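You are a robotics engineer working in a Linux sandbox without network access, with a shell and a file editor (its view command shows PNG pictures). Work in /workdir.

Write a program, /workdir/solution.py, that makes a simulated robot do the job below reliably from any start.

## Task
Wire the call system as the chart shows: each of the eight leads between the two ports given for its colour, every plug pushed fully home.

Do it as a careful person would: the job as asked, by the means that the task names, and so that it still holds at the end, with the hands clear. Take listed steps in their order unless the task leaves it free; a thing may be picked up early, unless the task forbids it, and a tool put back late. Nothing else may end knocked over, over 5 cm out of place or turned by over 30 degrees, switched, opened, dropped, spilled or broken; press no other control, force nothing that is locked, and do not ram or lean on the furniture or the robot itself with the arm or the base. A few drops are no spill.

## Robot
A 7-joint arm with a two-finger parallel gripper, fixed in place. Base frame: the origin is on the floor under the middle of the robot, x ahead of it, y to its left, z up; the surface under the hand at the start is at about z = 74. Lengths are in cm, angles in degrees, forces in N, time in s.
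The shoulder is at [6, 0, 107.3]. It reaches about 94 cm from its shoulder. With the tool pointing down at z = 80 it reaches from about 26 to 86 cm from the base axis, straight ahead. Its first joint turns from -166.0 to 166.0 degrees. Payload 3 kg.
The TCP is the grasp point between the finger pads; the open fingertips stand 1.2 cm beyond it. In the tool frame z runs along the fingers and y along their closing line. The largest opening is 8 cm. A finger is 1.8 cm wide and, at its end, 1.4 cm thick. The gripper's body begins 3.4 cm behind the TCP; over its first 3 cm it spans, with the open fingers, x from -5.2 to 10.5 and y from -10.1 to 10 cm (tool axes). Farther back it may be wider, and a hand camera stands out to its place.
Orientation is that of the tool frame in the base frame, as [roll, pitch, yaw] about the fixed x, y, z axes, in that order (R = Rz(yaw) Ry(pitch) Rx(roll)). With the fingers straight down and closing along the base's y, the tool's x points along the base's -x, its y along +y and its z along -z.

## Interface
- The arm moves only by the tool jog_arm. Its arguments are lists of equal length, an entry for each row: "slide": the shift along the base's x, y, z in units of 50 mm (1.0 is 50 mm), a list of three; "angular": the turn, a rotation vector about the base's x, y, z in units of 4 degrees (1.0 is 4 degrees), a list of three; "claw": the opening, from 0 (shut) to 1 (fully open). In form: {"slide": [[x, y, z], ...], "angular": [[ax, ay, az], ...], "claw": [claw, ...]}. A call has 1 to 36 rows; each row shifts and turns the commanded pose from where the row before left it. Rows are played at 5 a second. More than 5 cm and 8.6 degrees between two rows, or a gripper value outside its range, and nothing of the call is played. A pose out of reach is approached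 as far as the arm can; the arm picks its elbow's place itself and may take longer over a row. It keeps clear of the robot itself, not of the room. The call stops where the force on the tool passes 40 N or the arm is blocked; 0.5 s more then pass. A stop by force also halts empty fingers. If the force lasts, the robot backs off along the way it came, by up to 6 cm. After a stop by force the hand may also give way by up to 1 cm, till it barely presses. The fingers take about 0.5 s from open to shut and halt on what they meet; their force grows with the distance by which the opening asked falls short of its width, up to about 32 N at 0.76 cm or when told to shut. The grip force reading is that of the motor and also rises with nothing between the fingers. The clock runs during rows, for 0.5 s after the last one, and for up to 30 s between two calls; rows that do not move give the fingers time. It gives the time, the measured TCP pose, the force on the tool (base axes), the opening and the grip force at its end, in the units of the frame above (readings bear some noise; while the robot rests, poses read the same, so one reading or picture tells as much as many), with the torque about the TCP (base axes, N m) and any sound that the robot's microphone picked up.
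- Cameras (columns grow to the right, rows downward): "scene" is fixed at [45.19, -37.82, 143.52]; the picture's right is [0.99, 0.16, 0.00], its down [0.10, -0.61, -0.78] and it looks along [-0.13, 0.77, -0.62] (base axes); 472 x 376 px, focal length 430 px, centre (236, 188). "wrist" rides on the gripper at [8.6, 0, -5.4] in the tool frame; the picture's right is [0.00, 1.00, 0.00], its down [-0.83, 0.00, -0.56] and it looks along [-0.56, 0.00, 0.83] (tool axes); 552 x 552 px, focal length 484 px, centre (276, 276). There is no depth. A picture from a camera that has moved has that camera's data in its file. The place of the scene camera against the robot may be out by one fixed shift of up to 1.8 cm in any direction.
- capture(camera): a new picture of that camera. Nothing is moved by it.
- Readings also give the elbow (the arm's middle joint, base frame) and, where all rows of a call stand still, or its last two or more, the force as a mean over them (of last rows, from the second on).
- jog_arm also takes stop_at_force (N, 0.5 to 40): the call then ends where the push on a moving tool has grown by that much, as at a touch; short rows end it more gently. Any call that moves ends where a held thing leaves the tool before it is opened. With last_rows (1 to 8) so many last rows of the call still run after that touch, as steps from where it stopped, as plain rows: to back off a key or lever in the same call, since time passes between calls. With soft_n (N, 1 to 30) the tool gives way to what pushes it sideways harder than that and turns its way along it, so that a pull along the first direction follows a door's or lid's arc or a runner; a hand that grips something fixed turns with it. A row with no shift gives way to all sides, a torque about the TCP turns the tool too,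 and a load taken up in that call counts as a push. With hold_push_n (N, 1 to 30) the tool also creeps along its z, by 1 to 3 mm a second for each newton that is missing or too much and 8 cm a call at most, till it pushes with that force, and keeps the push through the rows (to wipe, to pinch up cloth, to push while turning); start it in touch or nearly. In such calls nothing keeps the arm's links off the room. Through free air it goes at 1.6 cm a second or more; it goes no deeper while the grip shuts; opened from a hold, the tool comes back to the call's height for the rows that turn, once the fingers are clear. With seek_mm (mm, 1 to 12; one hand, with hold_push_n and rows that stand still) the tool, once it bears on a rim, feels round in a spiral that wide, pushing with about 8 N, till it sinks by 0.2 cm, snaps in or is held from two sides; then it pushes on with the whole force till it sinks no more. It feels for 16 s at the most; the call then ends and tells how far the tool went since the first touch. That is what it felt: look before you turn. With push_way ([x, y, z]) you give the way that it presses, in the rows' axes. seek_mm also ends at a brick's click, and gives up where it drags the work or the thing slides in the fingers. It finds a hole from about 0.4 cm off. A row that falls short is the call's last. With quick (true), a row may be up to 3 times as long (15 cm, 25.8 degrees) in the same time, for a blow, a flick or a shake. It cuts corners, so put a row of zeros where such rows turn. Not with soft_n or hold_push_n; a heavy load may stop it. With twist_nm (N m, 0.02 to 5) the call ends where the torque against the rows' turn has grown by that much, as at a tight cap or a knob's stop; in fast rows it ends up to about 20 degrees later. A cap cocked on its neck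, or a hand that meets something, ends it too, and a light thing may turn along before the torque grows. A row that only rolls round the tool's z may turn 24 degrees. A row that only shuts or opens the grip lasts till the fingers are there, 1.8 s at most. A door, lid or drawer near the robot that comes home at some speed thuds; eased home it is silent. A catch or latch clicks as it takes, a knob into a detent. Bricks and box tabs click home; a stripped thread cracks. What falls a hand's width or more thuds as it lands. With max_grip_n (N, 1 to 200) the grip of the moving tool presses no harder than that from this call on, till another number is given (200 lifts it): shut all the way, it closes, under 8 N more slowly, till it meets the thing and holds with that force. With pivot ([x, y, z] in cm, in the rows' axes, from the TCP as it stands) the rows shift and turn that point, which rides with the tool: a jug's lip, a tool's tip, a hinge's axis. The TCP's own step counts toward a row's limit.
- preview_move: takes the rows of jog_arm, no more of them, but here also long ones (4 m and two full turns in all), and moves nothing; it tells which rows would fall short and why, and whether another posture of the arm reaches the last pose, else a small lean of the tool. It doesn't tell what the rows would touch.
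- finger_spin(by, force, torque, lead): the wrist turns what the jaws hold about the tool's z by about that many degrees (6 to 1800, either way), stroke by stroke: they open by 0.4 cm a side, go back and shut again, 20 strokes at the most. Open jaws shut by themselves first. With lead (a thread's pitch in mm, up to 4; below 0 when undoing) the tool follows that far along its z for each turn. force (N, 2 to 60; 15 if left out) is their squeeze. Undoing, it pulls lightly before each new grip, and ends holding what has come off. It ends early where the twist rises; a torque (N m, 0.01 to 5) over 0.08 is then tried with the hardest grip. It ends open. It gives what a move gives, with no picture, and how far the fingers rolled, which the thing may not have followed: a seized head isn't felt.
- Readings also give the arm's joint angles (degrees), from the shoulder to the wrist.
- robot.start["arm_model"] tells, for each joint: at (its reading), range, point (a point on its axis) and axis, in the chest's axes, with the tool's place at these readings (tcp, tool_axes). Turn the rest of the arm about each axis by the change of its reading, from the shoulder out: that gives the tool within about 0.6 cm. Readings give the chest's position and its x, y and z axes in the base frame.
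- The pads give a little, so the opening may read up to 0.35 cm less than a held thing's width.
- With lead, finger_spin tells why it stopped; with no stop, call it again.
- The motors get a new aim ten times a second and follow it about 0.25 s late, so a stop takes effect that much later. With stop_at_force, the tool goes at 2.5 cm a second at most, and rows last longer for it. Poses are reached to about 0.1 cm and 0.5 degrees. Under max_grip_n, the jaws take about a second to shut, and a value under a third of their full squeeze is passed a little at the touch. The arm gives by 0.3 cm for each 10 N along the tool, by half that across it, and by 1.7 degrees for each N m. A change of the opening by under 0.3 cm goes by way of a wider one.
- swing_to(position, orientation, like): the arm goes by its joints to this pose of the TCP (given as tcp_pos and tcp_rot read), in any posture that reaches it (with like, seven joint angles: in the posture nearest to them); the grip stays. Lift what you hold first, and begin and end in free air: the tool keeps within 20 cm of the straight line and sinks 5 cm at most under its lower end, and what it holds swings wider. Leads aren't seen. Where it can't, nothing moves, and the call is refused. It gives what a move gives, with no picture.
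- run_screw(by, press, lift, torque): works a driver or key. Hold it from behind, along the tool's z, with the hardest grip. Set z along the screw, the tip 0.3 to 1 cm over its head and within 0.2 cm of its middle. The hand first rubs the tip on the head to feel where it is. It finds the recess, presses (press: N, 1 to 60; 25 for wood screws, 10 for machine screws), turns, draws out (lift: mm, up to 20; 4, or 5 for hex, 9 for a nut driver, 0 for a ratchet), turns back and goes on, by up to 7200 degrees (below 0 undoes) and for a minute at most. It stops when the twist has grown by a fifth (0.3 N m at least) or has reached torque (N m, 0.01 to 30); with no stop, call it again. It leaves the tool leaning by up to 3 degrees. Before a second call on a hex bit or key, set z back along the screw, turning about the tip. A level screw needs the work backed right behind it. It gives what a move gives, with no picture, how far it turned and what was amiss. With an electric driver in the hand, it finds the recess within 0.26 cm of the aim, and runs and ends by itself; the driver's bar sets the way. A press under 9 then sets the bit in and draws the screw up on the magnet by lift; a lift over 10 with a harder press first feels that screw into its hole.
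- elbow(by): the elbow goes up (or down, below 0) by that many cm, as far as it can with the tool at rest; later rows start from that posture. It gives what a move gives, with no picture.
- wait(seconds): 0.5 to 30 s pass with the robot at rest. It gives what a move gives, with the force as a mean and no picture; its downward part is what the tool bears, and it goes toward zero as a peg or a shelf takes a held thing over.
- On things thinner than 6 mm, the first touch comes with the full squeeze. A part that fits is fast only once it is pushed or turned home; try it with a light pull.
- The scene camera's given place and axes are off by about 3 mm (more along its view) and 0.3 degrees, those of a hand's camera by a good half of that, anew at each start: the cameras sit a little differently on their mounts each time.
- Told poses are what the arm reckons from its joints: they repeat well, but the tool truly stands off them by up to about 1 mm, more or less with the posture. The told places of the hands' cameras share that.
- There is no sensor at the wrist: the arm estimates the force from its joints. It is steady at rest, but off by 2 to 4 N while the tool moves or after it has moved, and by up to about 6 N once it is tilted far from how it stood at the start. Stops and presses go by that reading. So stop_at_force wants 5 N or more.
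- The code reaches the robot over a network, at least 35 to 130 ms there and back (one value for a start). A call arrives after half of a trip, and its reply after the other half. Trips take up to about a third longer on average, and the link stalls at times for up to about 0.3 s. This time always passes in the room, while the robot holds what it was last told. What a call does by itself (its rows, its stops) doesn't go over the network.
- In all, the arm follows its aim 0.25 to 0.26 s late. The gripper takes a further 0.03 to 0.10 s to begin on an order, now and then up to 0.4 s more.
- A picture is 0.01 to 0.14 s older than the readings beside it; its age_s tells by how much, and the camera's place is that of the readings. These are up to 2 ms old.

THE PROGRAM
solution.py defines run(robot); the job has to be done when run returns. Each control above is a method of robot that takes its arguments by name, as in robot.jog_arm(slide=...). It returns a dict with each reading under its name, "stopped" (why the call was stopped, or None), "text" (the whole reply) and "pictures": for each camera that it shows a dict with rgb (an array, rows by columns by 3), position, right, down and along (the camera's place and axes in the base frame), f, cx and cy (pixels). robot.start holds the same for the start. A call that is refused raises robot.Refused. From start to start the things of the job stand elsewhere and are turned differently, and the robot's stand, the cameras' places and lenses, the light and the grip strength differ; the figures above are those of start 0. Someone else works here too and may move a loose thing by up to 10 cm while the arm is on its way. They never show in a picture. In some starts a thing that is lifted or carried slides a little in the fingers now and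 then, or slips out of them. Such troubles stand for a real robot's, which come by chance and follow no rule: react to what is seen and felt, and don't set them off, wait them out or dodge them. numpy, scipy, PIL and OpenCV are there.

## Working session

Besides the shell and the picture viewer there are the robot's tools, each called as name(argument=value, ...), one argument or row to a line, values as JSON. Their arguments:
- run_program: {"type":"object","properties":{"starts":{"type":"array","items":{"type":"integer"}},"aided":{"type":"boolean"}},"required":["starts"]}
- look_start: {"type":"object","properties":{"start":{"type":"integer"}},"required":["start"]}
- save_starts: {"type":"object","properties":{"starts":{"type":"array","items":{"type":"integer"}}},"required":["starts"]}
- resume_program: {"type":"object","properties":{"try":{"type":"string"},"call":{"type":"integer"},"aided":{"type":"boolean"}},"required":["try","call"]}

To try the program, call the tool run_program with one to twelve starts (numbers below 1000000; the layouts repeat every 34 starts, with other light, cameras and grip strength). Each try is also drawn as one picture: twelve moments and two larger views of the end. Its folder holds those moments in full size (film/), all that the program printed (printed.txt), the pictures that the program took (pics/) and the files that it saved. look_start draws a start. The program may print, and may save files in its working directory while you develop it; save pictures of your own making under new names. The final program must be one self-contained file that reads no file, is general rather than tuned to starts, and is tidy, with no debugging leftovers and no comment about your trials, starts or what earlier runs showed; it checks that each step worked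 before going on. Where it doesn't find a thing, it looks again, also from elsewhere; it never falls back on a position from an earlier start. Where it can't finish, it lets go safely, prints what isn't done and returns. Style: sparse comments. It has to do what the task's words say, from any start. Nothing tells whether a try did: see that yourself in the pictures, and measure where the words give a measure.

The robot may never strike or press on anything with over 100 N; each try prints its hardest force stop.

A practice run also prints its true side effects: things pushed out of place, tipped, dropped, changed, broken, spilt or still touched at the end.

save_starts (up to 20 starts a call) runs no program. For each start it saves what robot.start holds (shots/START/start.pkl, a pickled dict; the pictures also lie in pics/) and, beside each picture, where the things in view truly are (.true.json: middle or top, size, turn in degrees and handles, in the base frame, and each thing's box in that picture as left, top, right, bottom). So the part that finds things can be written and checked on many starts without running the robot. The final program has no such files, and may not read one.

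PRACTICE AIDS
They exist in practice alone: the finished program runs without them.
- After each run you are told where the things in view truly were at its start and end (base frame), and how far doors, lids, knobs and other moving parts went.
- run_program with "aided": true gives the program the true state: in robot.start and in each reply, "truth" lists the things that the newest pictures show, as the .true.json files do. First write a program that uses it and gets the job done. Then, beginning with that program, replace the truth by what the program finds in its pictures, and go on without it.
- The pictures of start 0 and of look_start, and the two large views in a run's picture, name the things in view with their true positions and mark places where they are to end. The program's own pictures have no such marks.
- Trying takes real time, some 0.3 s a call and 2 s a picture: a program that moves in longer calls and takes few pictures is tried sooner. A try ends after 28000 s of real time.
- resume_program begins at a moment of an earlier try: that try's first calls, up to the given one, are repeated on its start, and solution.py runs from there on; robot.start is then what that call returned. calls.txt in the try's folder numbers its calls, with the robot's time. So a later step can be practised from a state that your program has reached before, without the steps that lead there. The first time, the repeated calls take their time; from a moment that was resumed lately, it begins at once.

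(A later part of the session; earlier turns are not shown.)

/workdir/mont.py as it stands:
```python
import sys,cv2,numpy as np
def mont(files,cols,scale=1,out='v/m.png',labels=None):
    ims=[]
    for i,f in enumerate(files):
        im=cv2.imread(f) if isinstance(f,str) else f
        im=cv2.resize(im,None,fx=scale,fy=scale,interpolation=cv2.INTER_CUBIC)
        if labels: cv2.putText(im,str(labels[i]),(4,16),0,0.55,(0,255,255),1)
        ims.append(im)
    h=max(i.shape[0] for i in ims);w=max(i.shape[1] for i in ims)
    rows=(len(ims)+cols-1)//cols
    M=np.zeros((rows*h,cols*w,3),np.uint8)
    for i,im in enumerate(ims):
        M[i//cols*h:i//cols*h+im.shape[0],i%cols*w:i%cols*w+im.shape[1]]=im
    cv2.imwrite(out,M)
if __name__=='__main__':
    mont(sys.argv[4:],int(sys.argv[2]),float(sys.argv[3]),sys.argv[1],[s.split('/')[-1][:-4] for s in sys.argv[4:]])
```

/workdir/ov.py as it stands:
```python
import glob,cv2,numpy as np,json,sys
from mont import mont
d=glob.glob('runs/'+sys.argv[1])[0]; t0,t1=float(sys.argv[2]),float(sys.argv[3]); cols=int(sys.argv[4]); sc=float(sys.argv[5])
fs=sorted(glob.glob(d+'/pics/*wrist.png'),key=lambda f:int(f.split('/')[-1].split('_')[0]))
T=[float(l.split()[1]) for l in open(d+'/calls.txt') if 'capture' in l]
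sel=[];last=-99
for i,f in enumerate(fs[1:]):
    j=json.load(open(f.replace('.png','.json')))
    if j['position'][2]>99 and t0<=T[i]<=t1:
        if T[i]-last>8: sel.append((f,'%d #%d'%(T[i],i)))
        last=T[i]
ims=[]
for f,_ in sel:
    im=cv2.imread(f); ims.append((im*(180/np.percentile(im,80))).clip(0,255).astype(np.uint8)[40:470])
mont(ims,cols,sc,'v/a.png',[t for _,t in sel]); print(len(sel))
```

View /workdir/v/a.png

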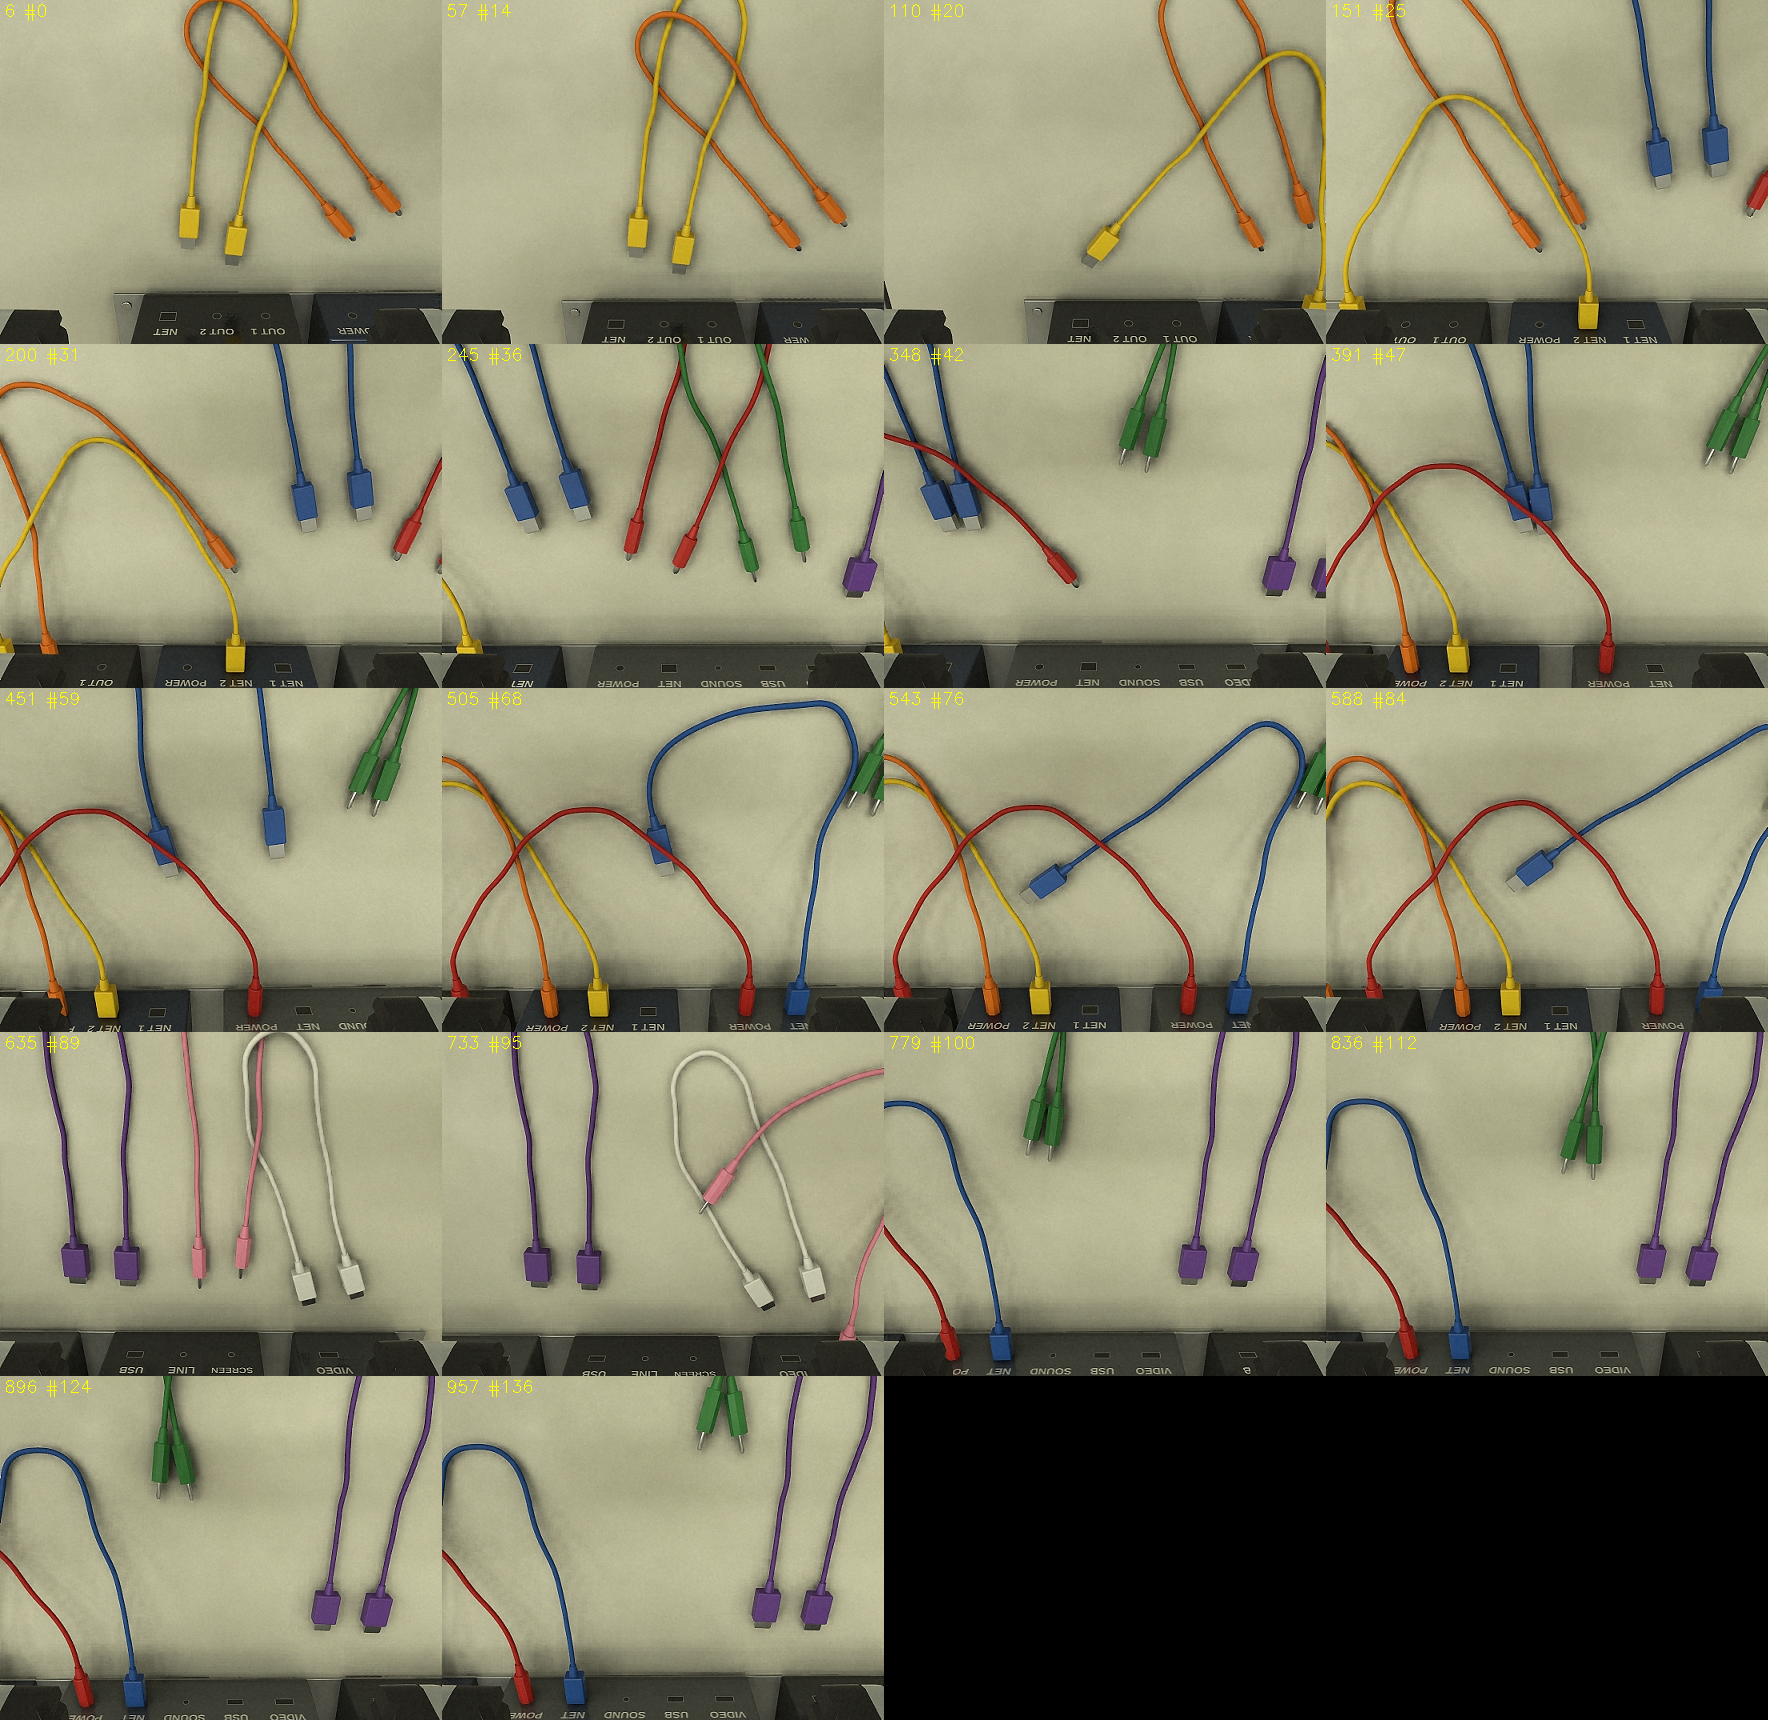

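```bash
cd /workdir && python3 sl.py '040_start58'; cat mkexp.py; cat src/dev.py | head -80
```

```text
== runs/040_start58/log.txt ['3025', '#544']
   13 #3  order (yellow orange red blue pink green white purple)
  ok: yellow yellow orange orange red red
   358 #44 blue 1 #47(-14.5 -14.5 0.6 y15 p1 r3) g4.02 #50(-14.7 -11.3 0.6 y10 p1 r3) g3.82 #53p0.20@-19 -16 b5.1 TAKE0.34 spot -20 -23
  ok: blue
   477 #63 blue 1 #66(-14.7 -11.3 0.5 y10 p0 r3) g1.50 #69p0.00@-17 -12 b2.6 TAKE0.60 spot -19 -7
  ok: blue pink pink
   665 #86 green 1 #89(-11.5 -0.6 0.6 y91 p-1 r3) g1.48 #92(-14.3 0.1 0.6 y94 p-0 r-7) g1.78 #95p0.06@-11 -3 b2.6 TAKE0.62 spot -19 -3
   724 #97 green 1 #100(-15.3 0.8 0.5 y79 p-1 r3) g0.00 TAKE1.09 !F(-14 16 12) LOW WAY !F(-11 19 6) spot -12 8
   794 #105 green 3 #108(-12.0 9.2 1.0 y-9 p-1 r-8) g0.00 TAKE1.09 !POP(-5 23 5) insT SEATED sound LINE 11 UNSEATED power OUT 1 PRESS computer POWER g0.00 TAKE1.09 pressed [-1.82 -7.05 4.41] (-17.10 1.70 7.60) None
   910 #131 green 1 #134(-9.8 13.3 1.5 y-157 p-28 r1) gnone #137p0.48@-7 14 b3.6 TAKE0.36 spot -18 3 !reach !reach SNAG !reach SNAG !reach SNAG !reach SWING
  ok: green white white
   1140 #157 purple 1 #160(-7.2 16.1 0.5 y-4 p-0 r0) g7.73 #163(-7.5 18.1 0.5 y-6 p-2 r-6) g3.03 #166p0.74@-11 16 b4.1 #169p0.43@-16 19 b8.6 TAKE0.34 spot -15 24
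  ok: purple purple
   1305 #184 red 1 #187(-4.3 -26.4 1.7 y-59 p-38 r4) gnone #190p0.69@-6 -18 b9.6 TAKE0.34 spot -14 -21 !F(-17 -17 4) !LIM40(-15 -17 1)
   1357 #192 red 1 #195(-11.2 -25.2 1.2 y-62 p-21 r-1) g0.37 TAKE1.09 !F(-13 -28 8) LOW WAY !F(-10 -29 6) spot -12 -30 !F(-11 -29 6)
   1402 #198 red 1 #201(-11.4 -27.3 0.9 y-58 p-14 r3) g0.00 TAKE1.09 !F(-13 -28 8) LOW WAY !F(-11 -29 6) spot -23 -24 !left(-24 -24 3) SNAG
   1455 #205 red 1 #208(-24.0 -21.7 0.6 y-78 p-0 r4) g0.11 TAKE1.09 !F(-17 -26 10) LOW WAY !F(-14 -28 6) spot -12 -14
   1512 #211 red 1 #214(-12.2 -14.6 0.6 y15 p-1 r4) g0.00 TAKE1.07 !F(-13 -26 11) LOW WAY !F(-11 -28 6) spot -21 -15 SWING
   1578 #217 red 1 #220(-21.3 -15.3 0.5 y-20 p-0 r-5) g0.14 TAKE1.09 !F(-15 -25 11) LOW WAY !F(-13 -27 6) spot -12 -30 !F(-12 -28 6)
   1635 #225 red 3 #228(-12.8 -26.1 0.9 y-35 p-8 r3) g1.02 #231p0.26@-14 -22 b6.1 TAKE0.36 spot -19 -21 !F(-21 -19 2)
   1686 #233 red 1 #236(-15.4 -22.1 1.1 y-15 p-25 r-9) g0.08 TAKE1.09 !F(-15 -26 9) LOW WAY !POPF(-15 -26 8) spot -24 -31 !F(-16 -26 8) !F(-15 -27 8) PRESS computer POWER g0.00 TAKE1.09 pressed [-1.88 -7.00 4.42] (-15.60 0.10 4.60) None
   1790 #262 red 2 #265(-18.3 -24.8 0.9 y-52 p9 r1) g0.00 TAKE1.07 !F(-17 -27 9) LOW WAY !F(-13 -29 6) spot -26 -29 !F(-15 -28 6) !left(-13 -29 3) SNAG
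   1840 #269 red 1 #272(-12.8 -26.1 1.1 y-38 p-25 r-2) g1.10 #275p0.22@-15 -22 b5.6 PULL OUT computer POWER g0.00 TAKE1.07 !POP(-4 -7 4) !F(-9 -8 9) LIFTED [-8.60 -7.51 8.75] spot -20 -6 !F(-12 -7 9)
   1907 #284 red 3 #287(-10.3 -7.0 0.6 y-50 p1 r2) g0.27 TAKE1.12 !F(-11 -7 8) LOW WAY insT SEATED computer POWER 15
   1954 #289 red 1 #292(-12.8 -25.7 1.2 y-37 p-22 r1) g1.28 #295p0.23@-14 -22 b5.6 TAKE0.36 spot -16 -14
   2006 #297 red 1 #300(-18.4 -15.7 1.1 y-24 p-25 r-6) g0.08 TAKE1.09 !F(-14 -27 11) LOW WAY !F(-11 -29 6) spot -9 -18
   2064 #303 red 1 #306(-8.8 -18.8 0.5 y-4 p-0 r-9) g0.01 TAKE1.09 !F(-11 -28 10) LOW WAY !F(-9 -29 6) spot -8 -31 !F(-8 -30 3) SWING
   2118 #309 red 1 #312(-10.7 -27.2 1.1 y-40 p-25 r3) g0.16 TAKE1.09 !F(-12 -29 8) LOW WAY !F(-10 -30 6) spot -16 -36 !F(-10 -30 6) !left(-10 -30 3) SNAG !F(-7 -30 12) SNAG
   2189 #324 red 8 not seen close PULL OUT computer POWER g0.00 TAKE1.09 !POP(-4 -7 4) !F(-9 -8 9) LIFTED [-8.75 -7.82 9.43] spot -18 4 SWING
   2266 #336 red 3 #339(-12.0 -14.7 0.6 y-46 p-0 r0) g0.00 TAKE1.07 !F(-13 -29 11) LOW WAY !POP(-4 -32 6) insT SEATED power OUT 1 15 UNSEATED sound LINE
  ok: red
   2412 #369 green 2 #372(-4.4 17.2 2.0 y37 p42 r-4) gnone #375p0.40@-7 15 b4.1 TAKE0.36 spot -25 13 !F(-13 13 2)
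   2459 #377 green 1 #380(-9.3 16.2 0.9 y40 p16 r2) g0.06 TAKE1.07 !F(-11 21 9) LOW WAY !F(-8 22 6) spot -21 23 !F(-10 22 6)
   2504 #383 green 1 #386(-6.5 20.4 0.8 y22 p-9 r-2) g0.45 TAKE1.09 !F(-9 20 8) LOW WAY !F(-8 22 6) spot -12 23 !F(-11 22 5)
   2548 #389 green 1 #392(-8.9 21.7 0.8 y67 p15 r-5) g0.15 TAKE1.07 !POP(-6 23 7) insT SEATED sound LINE 16 UNSEATED power OUT 1 PRESS computer VIDEO g0.11 TAKE1.92 pressed [-1.79 10.12 4.43] (-16.10 -0.60 4.40) None
   2665 #421 red 1 #424(-3.4 -27.6 1.4 y-116 p-31 r11) gnone #427pinf #430pinf
   2689 #431 red 1 #434(-3.5 -27.7 1.3 y-116 p-31 r12) gnone #437pinf #440pinf
   2712 #441 red 1 #444(-3.5 -27.6 1.4 y-116 p-30 r10) gnone #447pinf #450pinf PULL OUT computer POWER g0.00 TAKE1.09 !POP(-4 -7 4) !F(-9 -8 9) LIFTED [-8.76 -8.09 9.21] spot -26 7 !F(-14 -4 9)
  ok: red
   2841 #466 red 3 #469(-5.0 -26.6 1.8 y-89 p-43 r14) gnone #472pinf #475pinf PRESS sound LINE g0.00 TAKE1.07 pressed [-1.84 22.82 4.43] (-14.40 -3.40 2.90) None PRESS hub NET 1 g0.00 TAKE1.51 pressed [-1.70 -15.57 4.37] (-15.80 0.80 7.50) None
# python3 mkexp.py RUN TIME [exp.py] : builds solution.py = dev build + restore() + experiment; prints the call to resume at
import sys,re,pickle,subprocess,numpy as np
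run,t=sys.argv[1],float(sys.argv[2]); exp=sys.argv[3] if len(sys.argv)>3 else 'exp.py'
subprocess.run(['python3','build.py','dev','sol.py'])
from sol import CHART
ev=pickle.load(open('runs/%s/events.pkl'%run,'rb')); o,yaw,m,tb=[e for e in ev if e[0]=='rig'][-1][2]
seated={}; own={p:c for c in CHART for p in CHART[c]}
for l in open('runs/%s/log.txt'%run):
    w=l.split()
    if not w[0].isdigit(): continue
    if 'calibrated' in l: off=list(map(float,re.findall(r'\[([^\]]+)\]',l)[-1].split()))
    if float(w[0])<=t:
        if ' SEATED ' in l: p=' '.join(w[3:-1]); seated[p]=own[p]
        if ' UNSEATED ' in l: seated.pop(' '.join(w[3:]),None)
        if ' PULL OUT ' in l: seated.pop(' '.join(w[4:]),None)
call=[l.split() for l in open('runs/%s/calls.txt'%run) if float(l.split()[1])<=t][-1]
txt=open('sol.py').read()+f'''
def restore(robot):
    job = Job(robot); arm = job.arm
    arm.frame, job.mount, job.table = Frame({o[0]}, {o[1]}, {yaw}, {o[2]}), np.array({m.tolist()}), np.array({tb.tolist()})
    arm.offsets = [np.array({off})]; job.seated.update({seated!r}); job.last_seen = {{c: [] for c in COLOURS}}
    event('rig', arm.frame.origin, arm.frame.yaw, job.mount, job.table)
    log('calibrated', arm.offset())
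    for i, p in enumerate(job.seated): log('SEATED', p, i + 1)
    return job
def _run(robot): experiment(restore(robot))
'''+open(exp).read()
open('solution.py','w').write(txt); print(call,len(seated))


import pickle, traceback, time
EVENTS, STATE = [], dict(photos=0, time=0, truth=[])
def fmt(x):
    if isinstance(x, np.ndarray): return '[' + ' '.join('%.2f' % v for v in x.ravel()) + ']'
    if isinstance(x, (float, np.floating)): return '%.2f' % x
    if isinstance(x, (list, tuple)): return '(' + ' '.join(map(fmt, x)) + ')'
    return str(x)
def log(*a):
    with open('log.txt', 'a') as f: f.write('%.0f #%d ' % (STATE['time'], STATE['photos'] - 1) + ' '.join(map(fmt, a)) + '\n')
def event(name, *a):
    EVENTS.append((name, STATE['photos'] - 1, a)); pickle.dump(EVENTS, open('events.pkl', 'wb'))
def log_move(arm, options):
    r = arm.reply; STATE['time'] = r['time']
    if 'out of reach' in r['text']: log('  !reach', arm.pose().pos)
    if (r['stopped'] and 'seek_mm' not in options) or (r.get('heard') and 'snap' not in str(r['heard'])):
        log('  !move', arm.pose().pos, r.get('heard'), r['contact_force'], r['stopped'])
def log_photo(reply):
    STATE['photos'] += 1; STATE['truth'] = reply.get('truth', [])
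    if reply.get('heard'): log('  !heard', reply['heard'])
def truths(job, colour):
    fr = job.arm.frame
    return [(fr.from_base(t['centre']), wrap(t['yaw'] + 90 - fr.yaw), t['tilt']) for t in STATE['truth'] if t['name'].startswith(colour + ' plug')]
def truth_near(job, colour, pos):
    t = truths(job, colour)
    return ('truth', min(t, key=lambda t: np.linalg.norm(t[0] - pos))) if t else ''
def log_held(job, colour, held):
    pos, axes = job.arm.pose(); t = truth_near(job, colour, pos)
    log('held', held, job.arm.reply['finger_gap'], *(['true in hand', (t[1][0] - pos) @ axes, t[1][1:]] if t else []))
def plain(h): return None if h.pose is None else (h.cost, tuple(h.pose), h.gap, tuple(h.hover), tuple(h.entry), h.detail)
def log_pinch(plug, p, line, seen, middle):
    event('pinch', plug.colour, plug.pose, line, seen, plain(p), middle)
    log('pinch', p.cost, *([p.pose.pos, angles(p.pose.axes), 'gap', p.gap, 'head/behind', p.detail, 'entry', (p.entry.pos - p.hover.pos)[:2]] if p.pose else [seen]))
def log_grip(plug, grip):
    event('grip', plain(grip))
    if grip.pose is None: log('grip none'); return
    log('grip', grip.cost, 'rel', (grip.pose.pos - plug.pos) @ plug.axes, 'skew', wrap(angles(grip.pose.axes)[0] - plug.yaw), 'gap', grip.gap, 'lean', grip.detail, 'entry', (grip.entry.pos - grip.hover.pos)[:2])
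_run = run
def run(robot):
    try: _run(robot)
    except Exception:
        log(traceback.format_exc()); print(traceback.format_exc()[-200:])
```

```bash
cd /workdir && python3 ov.py 040_start58 0 1700 5 0.65
```

```text
31
```

View /workdir/v/a.png

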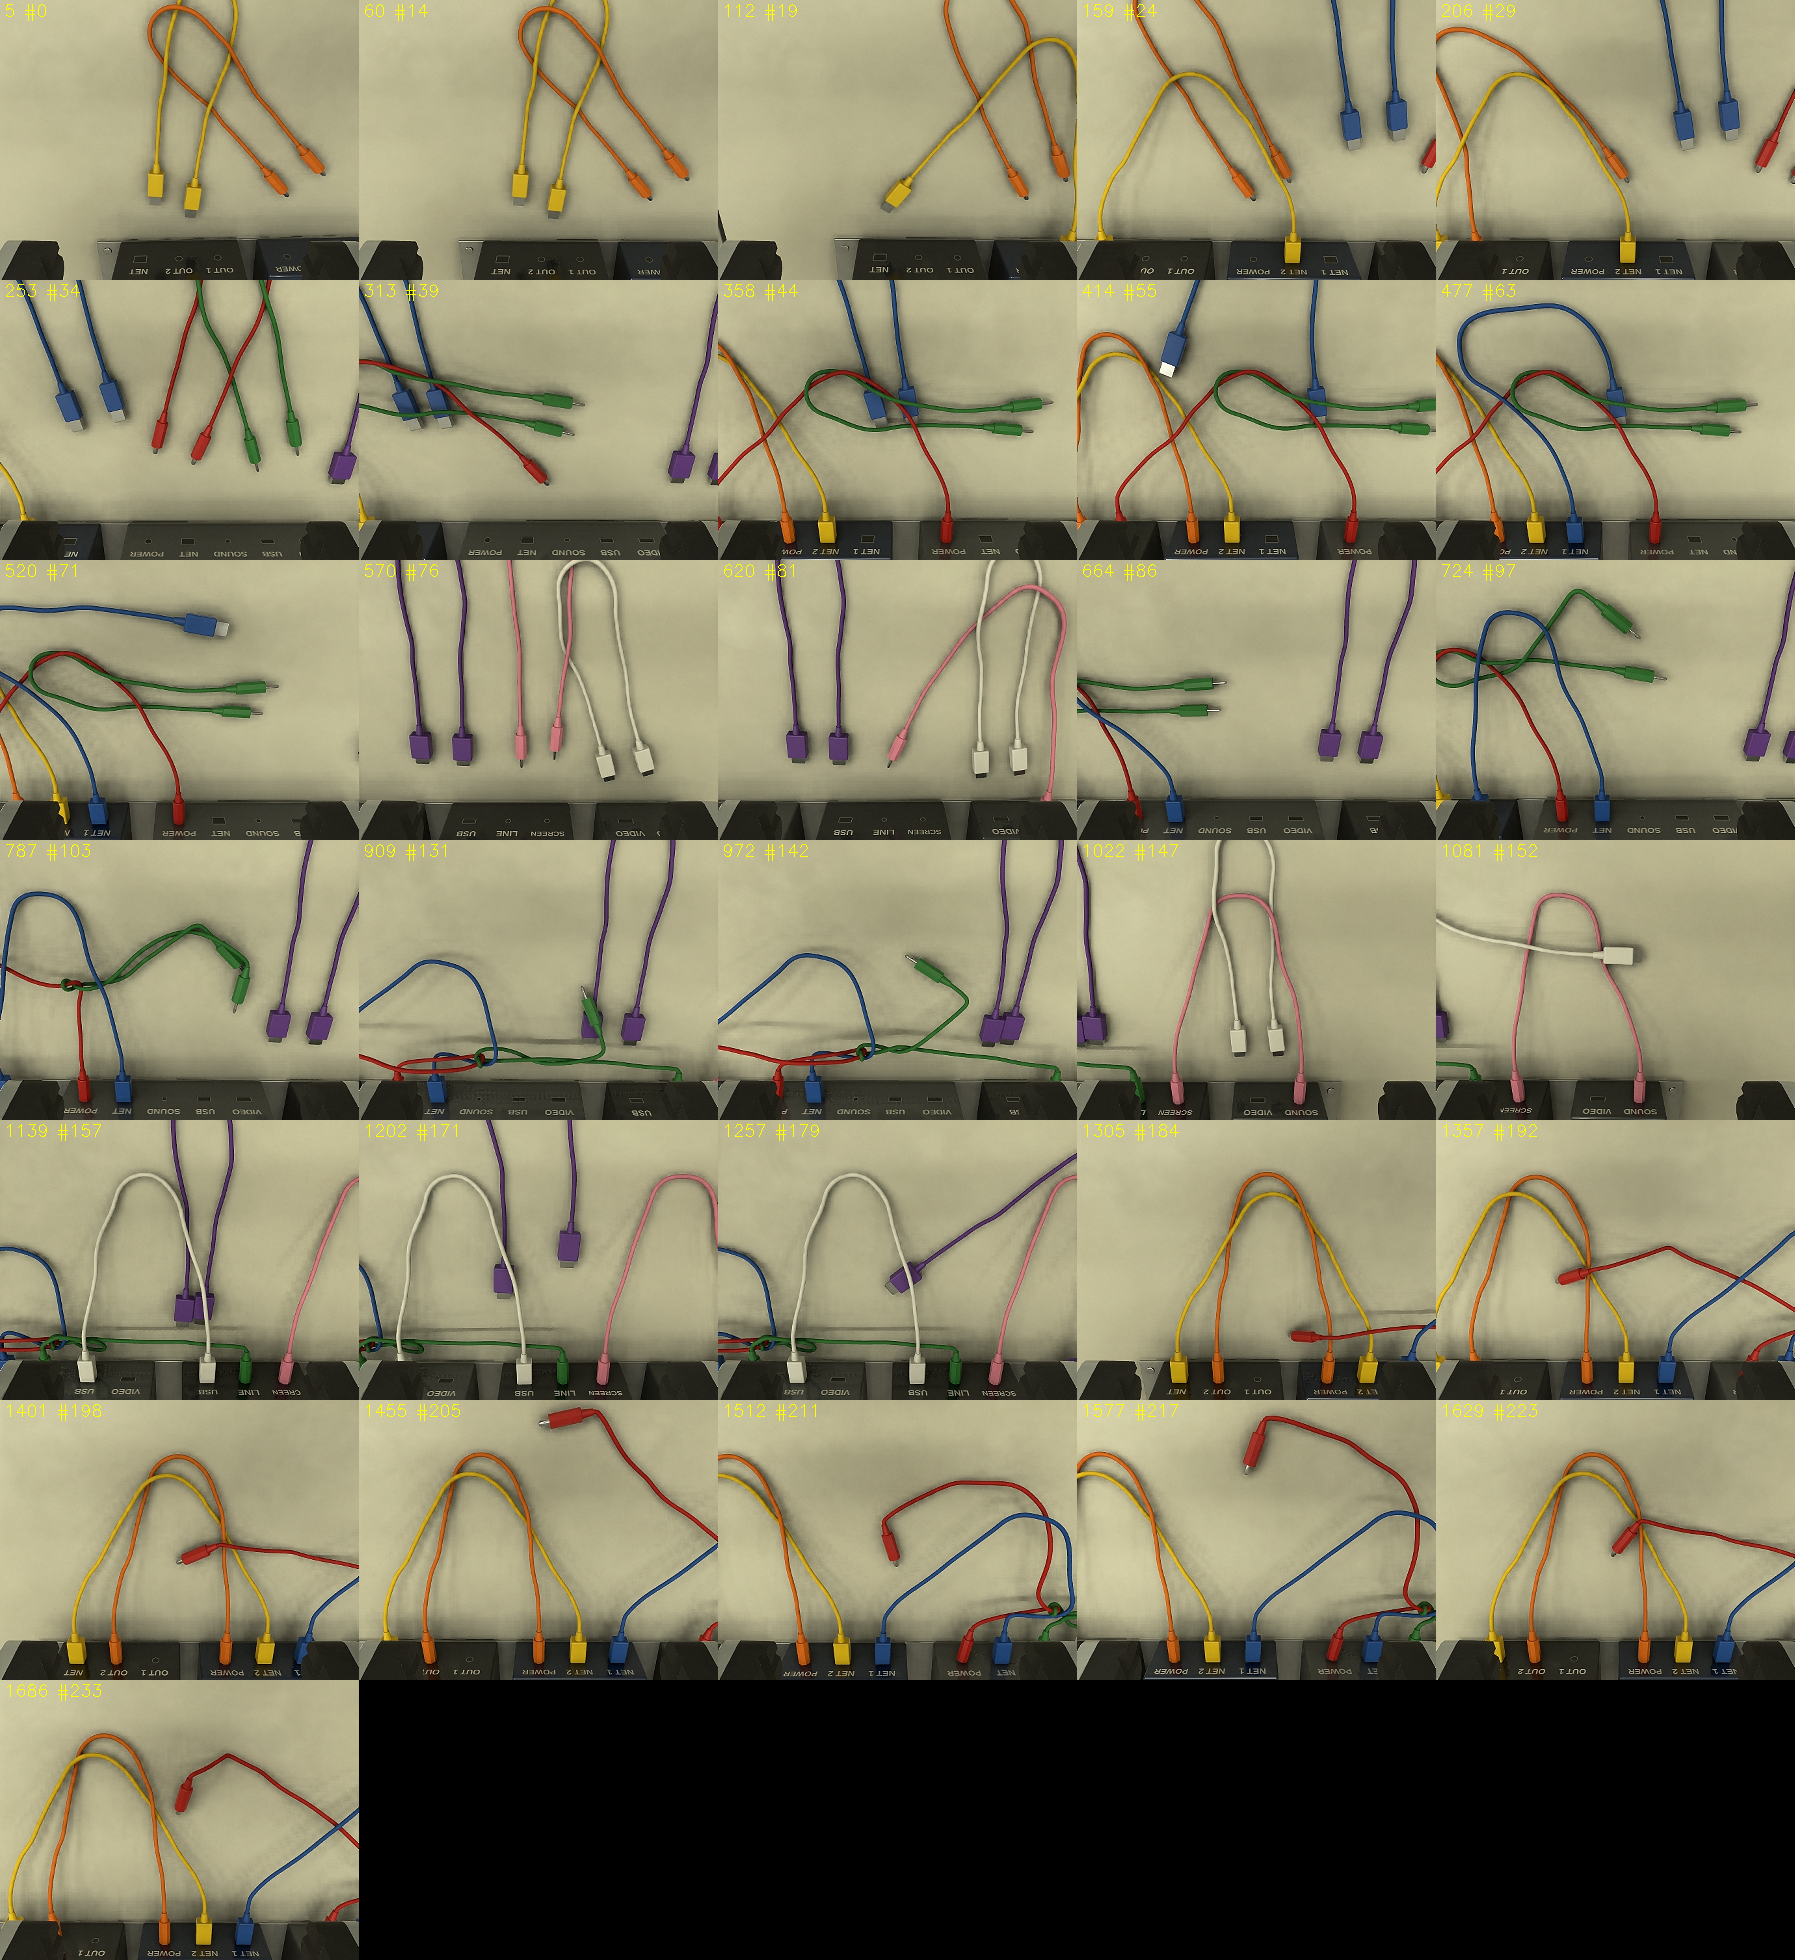

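```bash
cd /workdir && cp -r src src_v8 && grep -n "CABLE\b" src/p0_base.py; sed -n 1,60p src/p0_base.py; sed -n 225,300p src/p2_see.py; cat exp.py
```

```text
41:BOOT, CABLE = 1.2, 38.0
"""Wires the call system: finds the rack, then picks up each plug and pushes it into its port.

Rack frame (cm): origin on the table under the middle of the port face, x into the rack, y to the left, z up.
"""
from collections import namedtuple
from functools import cache, partial
from itertools import combinations, islice, permutations, product

import cv2
import numpy as np
from scipy.ndimage import map_coordinates, median_filter
from scipy.optimize import least_squares
from scipy.spatial.transform import Rotation

TABLE, TABLE_FRONT, TABLE_END = 74.0, -34.0, 55.0
# y from, y to, depth, height
UNITS = [(33.0, 42.5, 8, 6.2), (15.9, 29.6, 10, 7.0), (-9.8, 12.7, 11, 7.4), (-26.6, -13.0, 9, 6.0),
         (-42.5, -28.9, 10, 7.0)]
PORT_Z = 3.47
PORTS = {
    'sender SOUND': ('jack', 40.0), 'sender VIDEO': ('hdmi', 35.5),
    'sound SCREEN': ('jack', 27.0), 'sound LINE': ('jack', 22.8), 'sound USB': ('usb', 18.6),
    'computer VIDEO': ('hdmi', 10.1), 'computer USB': ('usb', 5.8), 'computer SOUND': ('jack', 1.5),
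    'computer NET': ('net', -2.8), 'computer POWER': ('dc', -7.1),
    'hub NET 1': ('net', -15.6), 'hub NET 2': ('net', -19.8), 'hub POWER': ('dc', -24.0),
    'power OUT 1': ('dc', -31.5), 'power OUT 2': ('dc', -35.7), 'power NET': ('net', -39.9),
}
CHART = {
    'white': ('sound USB', 'computer USB'), 'pink': ('sender SOUND', 'sound SCREEN'),
    'purple': ('sender VIDEO', 'computer VIDEO'), 'green': ('sound LINE', 'computer SOUND'),
    'red': ('computer POWER', 'power OUT 1'), 'blue': ('computer NET', 'hub NET 1'),
    'orange': ('hub POWER', 'power OUT 2'), 'yellow': ('hub NET 2', 'power NET'),
}
# Size of the plug's body, length of its metal tip, and the outline of the port (height 0: round).
Kind = namedtuple('Kind', 'length width height tip outline')
KINDS = {
    'jack': Kind(2.8, 1.11, 1.11, 1.4, (0.58, 0)), 'dc': Kind(2.8, 1.11, 1.11, 1.0, (0.76, 0)),
    'usb': Kind(2.8, 1.6, 1.2, 0.9, (1.42, 0.68)), 'hdmi': Kind(2.8, 1.96, 1.2, 0.9, (1.62, 0.66)),
    'net': Kind(2.8, 1.58, 1.2, 1.3, (1.4, 1.0)),
}
BOOT, CABLE = 1.2, 38.0
# Hue and saturation, with the table taken as grey.
HUES = {'pink': (-24, 0.14), 'purple': (265, 0.22), 'green': (122, 0.24), 'red': (2, 0.48),
        'blue': (222, 0.35), 'orange': (25, 0.40), 'yellow': (50, 0.35)}
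COLOURS = list(CHART)
CAMERA_AT, CAMERA_ALONG = (8.6, 0, -5.4), (-0.5621, 0, 0.8271)
UP = np.array([0.0, 0.0, 1.0])


def turn(yaw, pitch=0.0, roll=0.0):
    """Rotation in degrees; a positive pitch raises the x axis."""
    return Rotation.from_euler('xyz', [roll, -pitch, yaw], degrees=True).as_matrix()


def wrap(angle):
    return (angle + 180) % 360 - 180


def blur(image, sigma):
    return cv2.GaussianBlur(image, (0, 0), sigma)
    return paths[0, :, :3], paths[0, :, 3]


def find_plugs(sights, colour, xs, ys, heights):
    """The plugs of a colour within the spans xs and ys, best first."""
    spread = np.array([1, 1, 0.3, 30, 8, 8] if len(sights) > 1 else [1, 1, 0.1, 30, 3, 5])

    def settle(spot, twin=None):
        best = None
        for yaw, roll in ((0, 0), (180, 0), (0, 90))[:2 + bool(spot.kind.outline[1] and len(sights) > 1)]:
            plug = fit_plug(sights, Plug(colour, spot.pose + [0, 0, 0, yaw, 0, roll]), spread, twin)
            sunk = max(plug.kind.height / 2 - 0.2 - plug.pos[2], 0)
            plug.quality += 0.15 * (trace(sights, plug, 2.5)[1][1:].mean() - 0.8) - roll / 3000 - 0.3 * sunk
            best = plug if best is None or plug.quality > best.quality else best
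            if best.quality > 0.74:
                break
        return best

    spots = spot_plugs(sights, colour, xs, ys, heights)
    plugs = []
    for i, spot in enumerate(spots):
        twins = [p for p in plugs + spots[i + 1:2] if np.linalg.norm(p.pos - spot.pos) < spot.kind.width + 2]
        plug = settle(spot, twins[0] if twins else None)
        if plug.quality > 0.45 and all(np.linalg.norm(plug.pos - p.pos) > 0.8 * plug.kind.height for p in plugs):
            plugs.append(plug)
    return sorted(plugs, key=lambda p: -p.quality)[:2]


def plugs_round(sights, colour, middle, reach):
    (x, y, _), heights = middle, [0.6, 1.2, 1.8, 2.5, 3.3]
    return find_plugs(sights, colour, (x - reach, min(x + reach, -0.5)), (y - reach, y + reach), heights)


def clutter(sights, middle, plugs):
    """Balls that fill the leads round a place, these plugs left out: rows of x, y, z, radius and colour."""
    step = 0.125
    flat = np.arange(-6.5, 6.5, step)
    points = np.stack(np.meshgrid(middle[0] + flat, middle[1] + flat, np.arange(0.2, 6, step), indexing='ij'), -1)
    points = points.reshape(-1, 3)
    points = points[points[:, 0] < 0]
    labels, radii = np.zeros((0, len(points)), np.uint8), np.zeros((0, len(points)))
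    for sight in sights:
        label = sight.without(plugs)
        label[(cv2.dilate((label == WHITE).astype(np.uint8), np.ones((5, 5))) > 0) & (label == EMPTY)] = WHITE
        label = np.pad(label, 1, constant_values=HIDDEN)
        inside = sum(cv2.distanceTransform((label == i).astype(np.uint8), cv2.DIST_L2, 5) for i in range(EMPTY))
        cols, rows = (sight.project(points) + 1.5).clip(0, len(label) - 1).astype(int).T
        labels = np.r_[labels, [label[rows, cols]]]
        radii = np.r_[radii, [inside[rows, cols] * sight.depth(points) / sight.f]]
        keep = labels[-1] != EMPTY
        points, labels, radii = points[keep], labels[:, keep], radii[:, keep]
    balls = []
    for i in range(EMPTY):
        radius = np.where(labels == i, radii, 9).min(0)
        keep = ((labels == i).sum(0) >= 2) & (radius > 0.11)
        balls.append(np.c_[points[keep], np.minimum(radius[keep], 0.55), np.full(keep.sum(), i)])
    return np.concatenate(balls)


def crossings(sights, colour, others):
    """Places (x, y) where a lead lies across one of these others."""
    x, y = np.meshgrid(np.arange(TABLE_FRONT, 0, 0.1), np.arange(-TABLE_END, TABLE_END, 0.1))
    floor = np.stack([x, y, 0 * x + 0.3], -1)

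    def near(label, colours):
        mask = np.isin(label, [COLOURS.index(c) for c in colours]).astype(np.uint8)
        _, parts, stats, _ = cv2.connectedComponentsWithStats(cv2.morphologyEx(mask, cv2.MORPH_OPEN, np.ones((3, 3))))
        cables = (parts > 0) & (stats[:, 2:4].max(1) > 22)[parts]
        return cv2.distanceTransform((~cables).astype(np.uint8), cv2.DIST_L2, 5) < 4.5

    labels = [s.sample(s.label, floor, HIDDEN, cv2.INTER_NEAREST) for s in sights]
    return floor[np.any([near(label, [colour]) & near(label, others) for label in labels], 0), :2]


def experiment(job):
    job.wire()
```

```bash
cd /workdir && cat src/p3_arm.py
```

```text
# ---------------------------------------------------------------- the arm and its hand

FLIP = np.diag([-1.0, 1.0, -1.0])
FINGERTIP, PAD, FINGER = 1.2, 0.9, 1.4
FLANGE, WRIST_OFFSET, STRETCH = 21.0, 8.8, 71.9
# A hand pose has its axes x ahead (away from the camera), y along the closing line and z up the fingers.
Pose = namedtuple('Pose', 'pos axes')


def angles(axes):
    """Yaw and lean of a hand."""
    return np.degrees([np.arctan2(axes[1, 0], axes[0, 0]), np.arcsin(axes[2, 0])])


def shifted(pose, shift=(0, 0, 0), back=0.0):
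    """The pose moved by a shift, and drawn back along its fingers."""
    return Pose(pose.pos + shift + back * pose.axes[:, 2], pose.axes)


class Arm:
    def __init__(self, robot):
        self.robot, self.reply, self.frame = robot, robot.start, BASE
        self.shoulder = np.array(robot.start['chest position']) + robot.start['arm_model']['point'][0]
        self.wrist_range = robot.start['arm_model']['range'][-1]
        self.gap, self.offsets, self.sounds = robot.start['finger_gap'], [], set()
        self.take_stock()

    def told(self):
        return Pose(np.array(self.reply['tcp_pos'], float),
                    Rotation.from_euler('xyz', self.reply['tcp_rot'], degrees=True).as_matrix() @ FLIP)

    def take_stock(self):
        self.aim = self.told()

    def offset(self):
        """How far the TCP, as the hand camera's place gives it, stands off its reading."""
        return np.mean(self.offsets, 0) if self.offsets else np.zeros(3)

    def aim_in_frame(self):
        return self.pose(self.aim)

    def pose(self, told=None):
        pos, axes = told or self.told()
        return Pose(self.frame.from_base(pos + self.offset()), self.frame.axes.T @ axes)

    def wrist(self, pose):
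        """The wrist seen from the shoulder: how far out, how far up the fingers, and its twist."""
        axes = self.frame.axes @ pose.axes
        x, y, z = (self.frame.to_base(pose.pos) - self.shoulder + FLANGE * axes[:, 2]) @ axes
        return np.hypot(x, y) - WRIST_OFFSET, z, np.degrees(np.arctan2(y, x))

    def reaches(self, pose, margin=1.5):
        out, up, twist = self.wrist(pose)
        return (14 < np.hypot(out, up) < STRETCH - margin and abs(twist) < 135
                and self.wrist_range[0] + 10 < twist < self.wrist_range[1] - 10)

    def cramp(self, pose):
        """By how many cm a pose is too near the robot for a plain posture of the arm."""
        out, up, _ = self.wrist(pose)
        return max(23 - np.hypot(out, up), 0) + 0.7 * max(-up - out, 0)

    def call(self, control, **arguments):
        reply = control(**arguments)
        self.sounds |= {sound for sound in ('snap', 'pop') if sound in str(reply.get('heard'))}
        return reply

    def jog(self, rows, **options):
        self.reply = self.call(self.robot.jog_arm, slide=[(r[:3] / 5).tolist() for r in rows],
                               angular=[(r[3:] / 4).tolist() for r in rows],
                               claw=[float(min(self.gap / 8, 1))] * len(rows), **options)
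        log_move(self, options)  #DBG
        return not self.reply['stopped'] and 'out of reach' not in self.reply['text']

    def move(self, *poses, gap=None, step=3.5, rest=0, **options):
        """Goes through the poses at step cm a row. False if it was stopped on the way."""
        self.gap = self.gap if gap is None else gap
        rows = []
        for pose in poses:
            pos, axes = self.frame.to_base(pose.pos) - self.offset(), self.frame.axes @ pose.axes
            change = np.r_[pos - self.aim.pos, Rotation.from_matrix(axes @ self.aim.axes.T).as_rotvec(degrees=True)]
            count = int(max(np.linalg.norm(change[:3]) / step, np.linalg.norm(change[3:]) / 7)) + 1
            rows += [change / count] * count
            self.aim = Pose(pos, axes)
        rows += [np.zeros(6)] * rest
        done = all(self.jog(rows[i:i + 36], **options) for i in range(0, len(rows), 36))
        if not done or rest > 1:
            self.take_stock()
        return done

    def feel(self, *poses, force=12, step=0.5, **options):
        """Moves slowly, and stops at a touch or a tug."""
        return self.move(*poses, step=step, stop_at_force=force, **options)

    def contorted(self):
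        return max(abs(self.reply['joint angles'][i]) for i in (2, 4)) > 75

    def straighten(self, pose=None):
        """Raises the elbow, or swings to a pose in the arm's plain posture."""
        try:
            if pose is None:
                self.reply = self.call(self.robot.elbow, by=20)
            else:
                pos, axes = self.frame.to_base(pose.pos), self.frame.axes @ pose.axes
                like = [np.degrees(np.arctan2(*(pos - self.shoulder)[1::-1])), 0, 0, 120, 0, 60, self.wrist(pose)[2]]
                orientation = Rotation.from_matrix(axes @ FLIP).as_euler('xyz', degrees=True)
                self.reply = self.call(self.robot.swing_to, position=pos.tolist(), orientation=orientation.tolist(),
                                       like=[float(a) for a in like])
                log('SWING', self.reply['joint angles'])  #DBG
        except self.robot.Refused:
            return
        self.take_stock()

    def heard(self, sound):
        """Whether that sound was heard since it was last asked for."""
        heard, self.sounds = sound in self.sounds, self.sounds - {sound}
        return heard

    def grip(self, gap, force=200):
        """Opens or shuts the fingers where they are, and gives the opening reached."""
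        self.gap = gap
        self.jog([np.zeros(6)] * 2, max_grip_n=force)
        return self.reply['finger_gap']

    def photo(self, settled=False):
        reply = self.call(self.robot.capture, camera='wrist')
        picture = reply['pictures']['wrist']
        if settled:
            pos, axes = self.told()
            self.offsets.append(np.array(picture['position']) - pos - axes @ FLIP @ CAMERA_AT)
        log_photo(reply)  #DBG
        return picture


def underside(gap):
    """Points on the lower side of the hand: body, the box ahead of it, camera and fingers."""
    def patch(xs, ys, z):
        return [(x, y, z) for x in np.linspace(*xs, 3) for y in np.linspace(*ys, int((ys[1] - ys[0]) / 1.5) + 2)]

    outer = gap / 2 + FINGER
    return np.array(patch((-2.3, 2.3), (-10.2, 10.2), 3.4) + patch((2.3, 5.4), (-1.7, 1.7), 4.5)
                    + patch((-10.5, -2.3), (-2.5, 2.5), 4.7) + patch((-1, 1), (-outer, outer), -FINGERTIP)
                    + patch((-1.1, 1.1), (-outer - 1.3, outer + 1.3), 2.3))


def lowest(axes):
    """How far the fingertips reach below the TCP."""
    return FINGERTIP * axes[2, 2] + PAD * abs(axes[2, 0])


def hindrance(pose, gap, balls, swept=np.inf, margin=0.0):
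    """Roughly the length of cable in the fingers' way; what is above the height swept gets pushed aside."""
    x, y, z = ((balls[:, :3] - pose.pos) @ pose.axes).T
    radius, y = balls[:, 3] + margin, abs(y)
    level = ramp(z + radius + FINGERTIP, 0.0, 0.25) * ramp(PAD + radius - abs(x), -0.2, 0.1)
    outer = gap / 2 + FINGER + 0.7 * np.clip(z - 0.7, 0, 1.8)
    under = level * ramp(y + radius - gap / 2, -0.15, 0.1) * ramp(outer + radius - y, -0.15, 0.1)
    between = level * ramp(gap / 2 + 0.8 - y, 0, 0.8)
    stays = 1 - 0.92 * ramp(balls[:, 2] - swept, -0.3, 0.1)
    solid = np.where(balls[:, 4] == SOLID, 30, 12 * (balls[:, 3] > 0.33) * stays)
    return np.sum(stays * np.maximum(0.6 * under, 2 * between) + solid * np.maximum(under, between)) / 45


# ---------------------------------------------------------------- choosing a hold

# The shut fingers come down at entry, slide over to hover, open to gap, and sink to pose.
Hold = namedtuple('Hold', 'cost pose gap hover entry detail')
NO_HOLD = Hold(np.inf, *[None] * 5)


class Planner:
    def __init__(self, arm, seated):
        self.arm, self.seated, self.failures = arm, seated, []

    def allows(self, pose, gap):
        """Whether the hand gets there, and keeps off the units and their plugs on its way down."""
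        points = pose.pos + underside(gap) @ pose.axes.T
        x, y, z = np.concatenate([points + back * pose.axes[:, 2] for back in (0, 2.5, 5)]).T
        boxes = [(-0.45, u0 - 1.2, u1 + 1.2, height + 0.3) for u0, u1, _, height in UNITS] + [(-1.3, -47, 47, 0.7)]
        boxes += [(-4.3, PORTS[name][1] - 1.5, PORTS[name][1] + 1.5, PORT_Z + 0.85) for name in self.seated]
        return self.arm.reaches(pose, 1.0) and not any(
            ((x > front) & (y > y0) & (y < y1) & (z < top)).any() for front, y0, y1, top in boxes)

    def way_in(self, hover, balls):
        """The cost and the pose of the best place near hover for the shut fingers to come down."""
        solid, best = balls[balls[:, 4] == SOLID], (np.inf, None)
        cables = balls[(balls[:, 4] != SOLID) & (balls[:, 2] > hover.pos[2] - FINGERTIP - 0.4)]
        for reach, way in [(0, 0), *product(np.arange(0.7, 4.3, 0.7), range(0, 360, 30))]:
            if 0.08 * reach < best[0]:
                shift = reach * turn(way)[:, 0]
                entry = shifted(hover, shift)
                cost = (0.08 * reach + hindrance(entry, 0.3, cables, margin=0.2) + hindrance(entry, 0.3, solid)
                        + hindrance(shifted(hover, shift / 2), 0.3, solid))
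                if cost < best[0] and self.allows(entry, 0.3):
                    best = (cost, entry)
        return best

    def choose(self, options, balls):
        """The best of the options: each has a cost, pose, gap, the height to slide in at, and a detail."""
        rated = []
        for cost, pose, gap, level, detail in options:
            near = balls[np.linalg.norm(balls[:, :2] - pose.pos[:2], axis=1) < gap / 2 + 3.5]
            cost += sum(0.7 * np.exp(-np.sum((pose.pos - place) ** 2)) for place in self.failures)
            cost += 0.1 * (self.arm.cramp(pose) + self.arm.cramp(shifted(pose, back=4.5)))
            rated.append((cost + hindrance(pose, gap, near, level), pose, gap, level, detail))
        allowed = (option for option in sorted(rated, key=lambda option: option[0]) if self.allows(*option[1:3]))
        best = NO_HOLD
        for cost, pose, gap, level, detail in islice(allowed, 25):
            if cost < best.cost:
                hover = shifted(pose, back=(level + lowest(pose.axes) - pose.pos[2]) / pose.axes[2, 2])
                more, entry = self.way_in(hover, balls)
                best = Hold(cost + more, pose, gap, hover, entry, detail) if cost + more < best.cost else best
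        return best

    def grip(self, plug, balls, leans):
        """A hold on a plug's sides. Its detail is the lean that the hand has once the plug is level."""
        kind, options = plug.kind, []
        roll = np.radians(plug.roll if kind.outline[1] else 0)
        width = max(kind.width * abs(np.cos(roll)) + kind.height * abs(np.sin(roll)) - 0.1, kind.width)
        level = plug.outlines()[0][:, 2].max() + 0.15
        skews = (0, 12, -12, 22, -22, 32, -32, np.clip(-wrap(plug.yaw), -32, 32))
        alongs, highs, rooms = (-0.35, 0.05, -0.75, -1.15), (0.28, 0.52, 0.14), (0.5, 0.28, 0.8)
        for lean, skew, along, high, room in product(leans, skews, alongs, highs, rooms):
            bite = kind.height / 2 - high - np.tan(np.radians(lean)) * max(-0.25 - along, 0)
            if -15 < lean + plug.pitch < 23 and (abs(skew) < 25 or along < 0) and (high > 0.2 or bite < 0.3):
                cost = (0.012 * (lean - leans[0]) + (skew / 45) ** 2 + 0.5 * (along + 0.35) ** 2
                        + 0.4 * abs(high - 0.28) + 0.5 * abs(room - 0.5) + 0.3 * np.sin(roll) ** 2
                        + ramp(bite, 0.05, -0.25))
                axes, middle = turn(plug.yaw + skew, lean + plug.pitch), plug.at(along)
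                rise = max(middle[2] - kind.height / 2, 0) + high + lowest(axes) - middle[2]
                slant = np.radians(abs(skew))
                options.append((cost, Pose(middle + axes[:, 2] * rise / axes[2, 2], axes),
                                width / np.cos(slant) + 2 * PAD * np.tan(slant) + 2 * room, level, lean))
        return self.choose(options, balls)

    def pinch(self, plug, line, seen, balls, middle):
        """A hold on a plug's cable near middle. Its detail is the cable's heading and the length up to the plug."""
        apart = (balls[:, None, :3] - line) * [1, 1, 0.45]
        own = np.linalg.norm(apart, axis=2).min(1) < np.where(balls[:, 4] == COLOURS.index(plug.colour), 0.55, 0.15)
        options = []
        for i in range(len(line) - 2):
            doubtful = seen[:i + 3].mean() < 0.5 or seen[max(i - 1, 0):i + 2].min() < 0.3
            if doubtful or np.linalg.norm(line[i] - middle) > 4:
                continue
            stretch = line[max(i - 2, 0):i + 3]
            heading = np.degrees(np.arctan2(*(stretch[0] - stretch[-1])[1::-1]))
            skews = (0, 20, -20, 40, -40, 55, -55, np.clip(-heading, -55, 55))
            levels = sorted({max(line[i, 2] - below, 0.08) for below in (1.4, 0.65)})
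            for flip, skew, tilt, room, level in product((0, 180), skews, (0, 9, 18, -9), (0.5, 0.3), levels):
                cost = (0.035 * i + flip / 500 + (skew / 90) ** 2 + 0.008 * abs(tilt) + 0.5 - room + 0.5 * (1 - seen[i])
                        + 0.6 * (level - levels[0]))
                axes = turn(heading + flip + skew, tilt)
                rise = level + lowest(axes) - line[i, 2]
                pose = Pose(line[i] + axes[:, 2] * rise / axes[2, 2] + axes[:, 0] * tilt / 45, axes)
                gap = 2 * (abs((stretch - pose.pos) @ axes[:, 1]).max() + 0.25 + room)
                options.append((cost, pose, gap, line[i, 2] + 0.7, (heading, plug.kind.length / 2 + BOOT + i / 2)))
        return self.choose(options, np.r_[balls[~own], plug.shell(0)])
```

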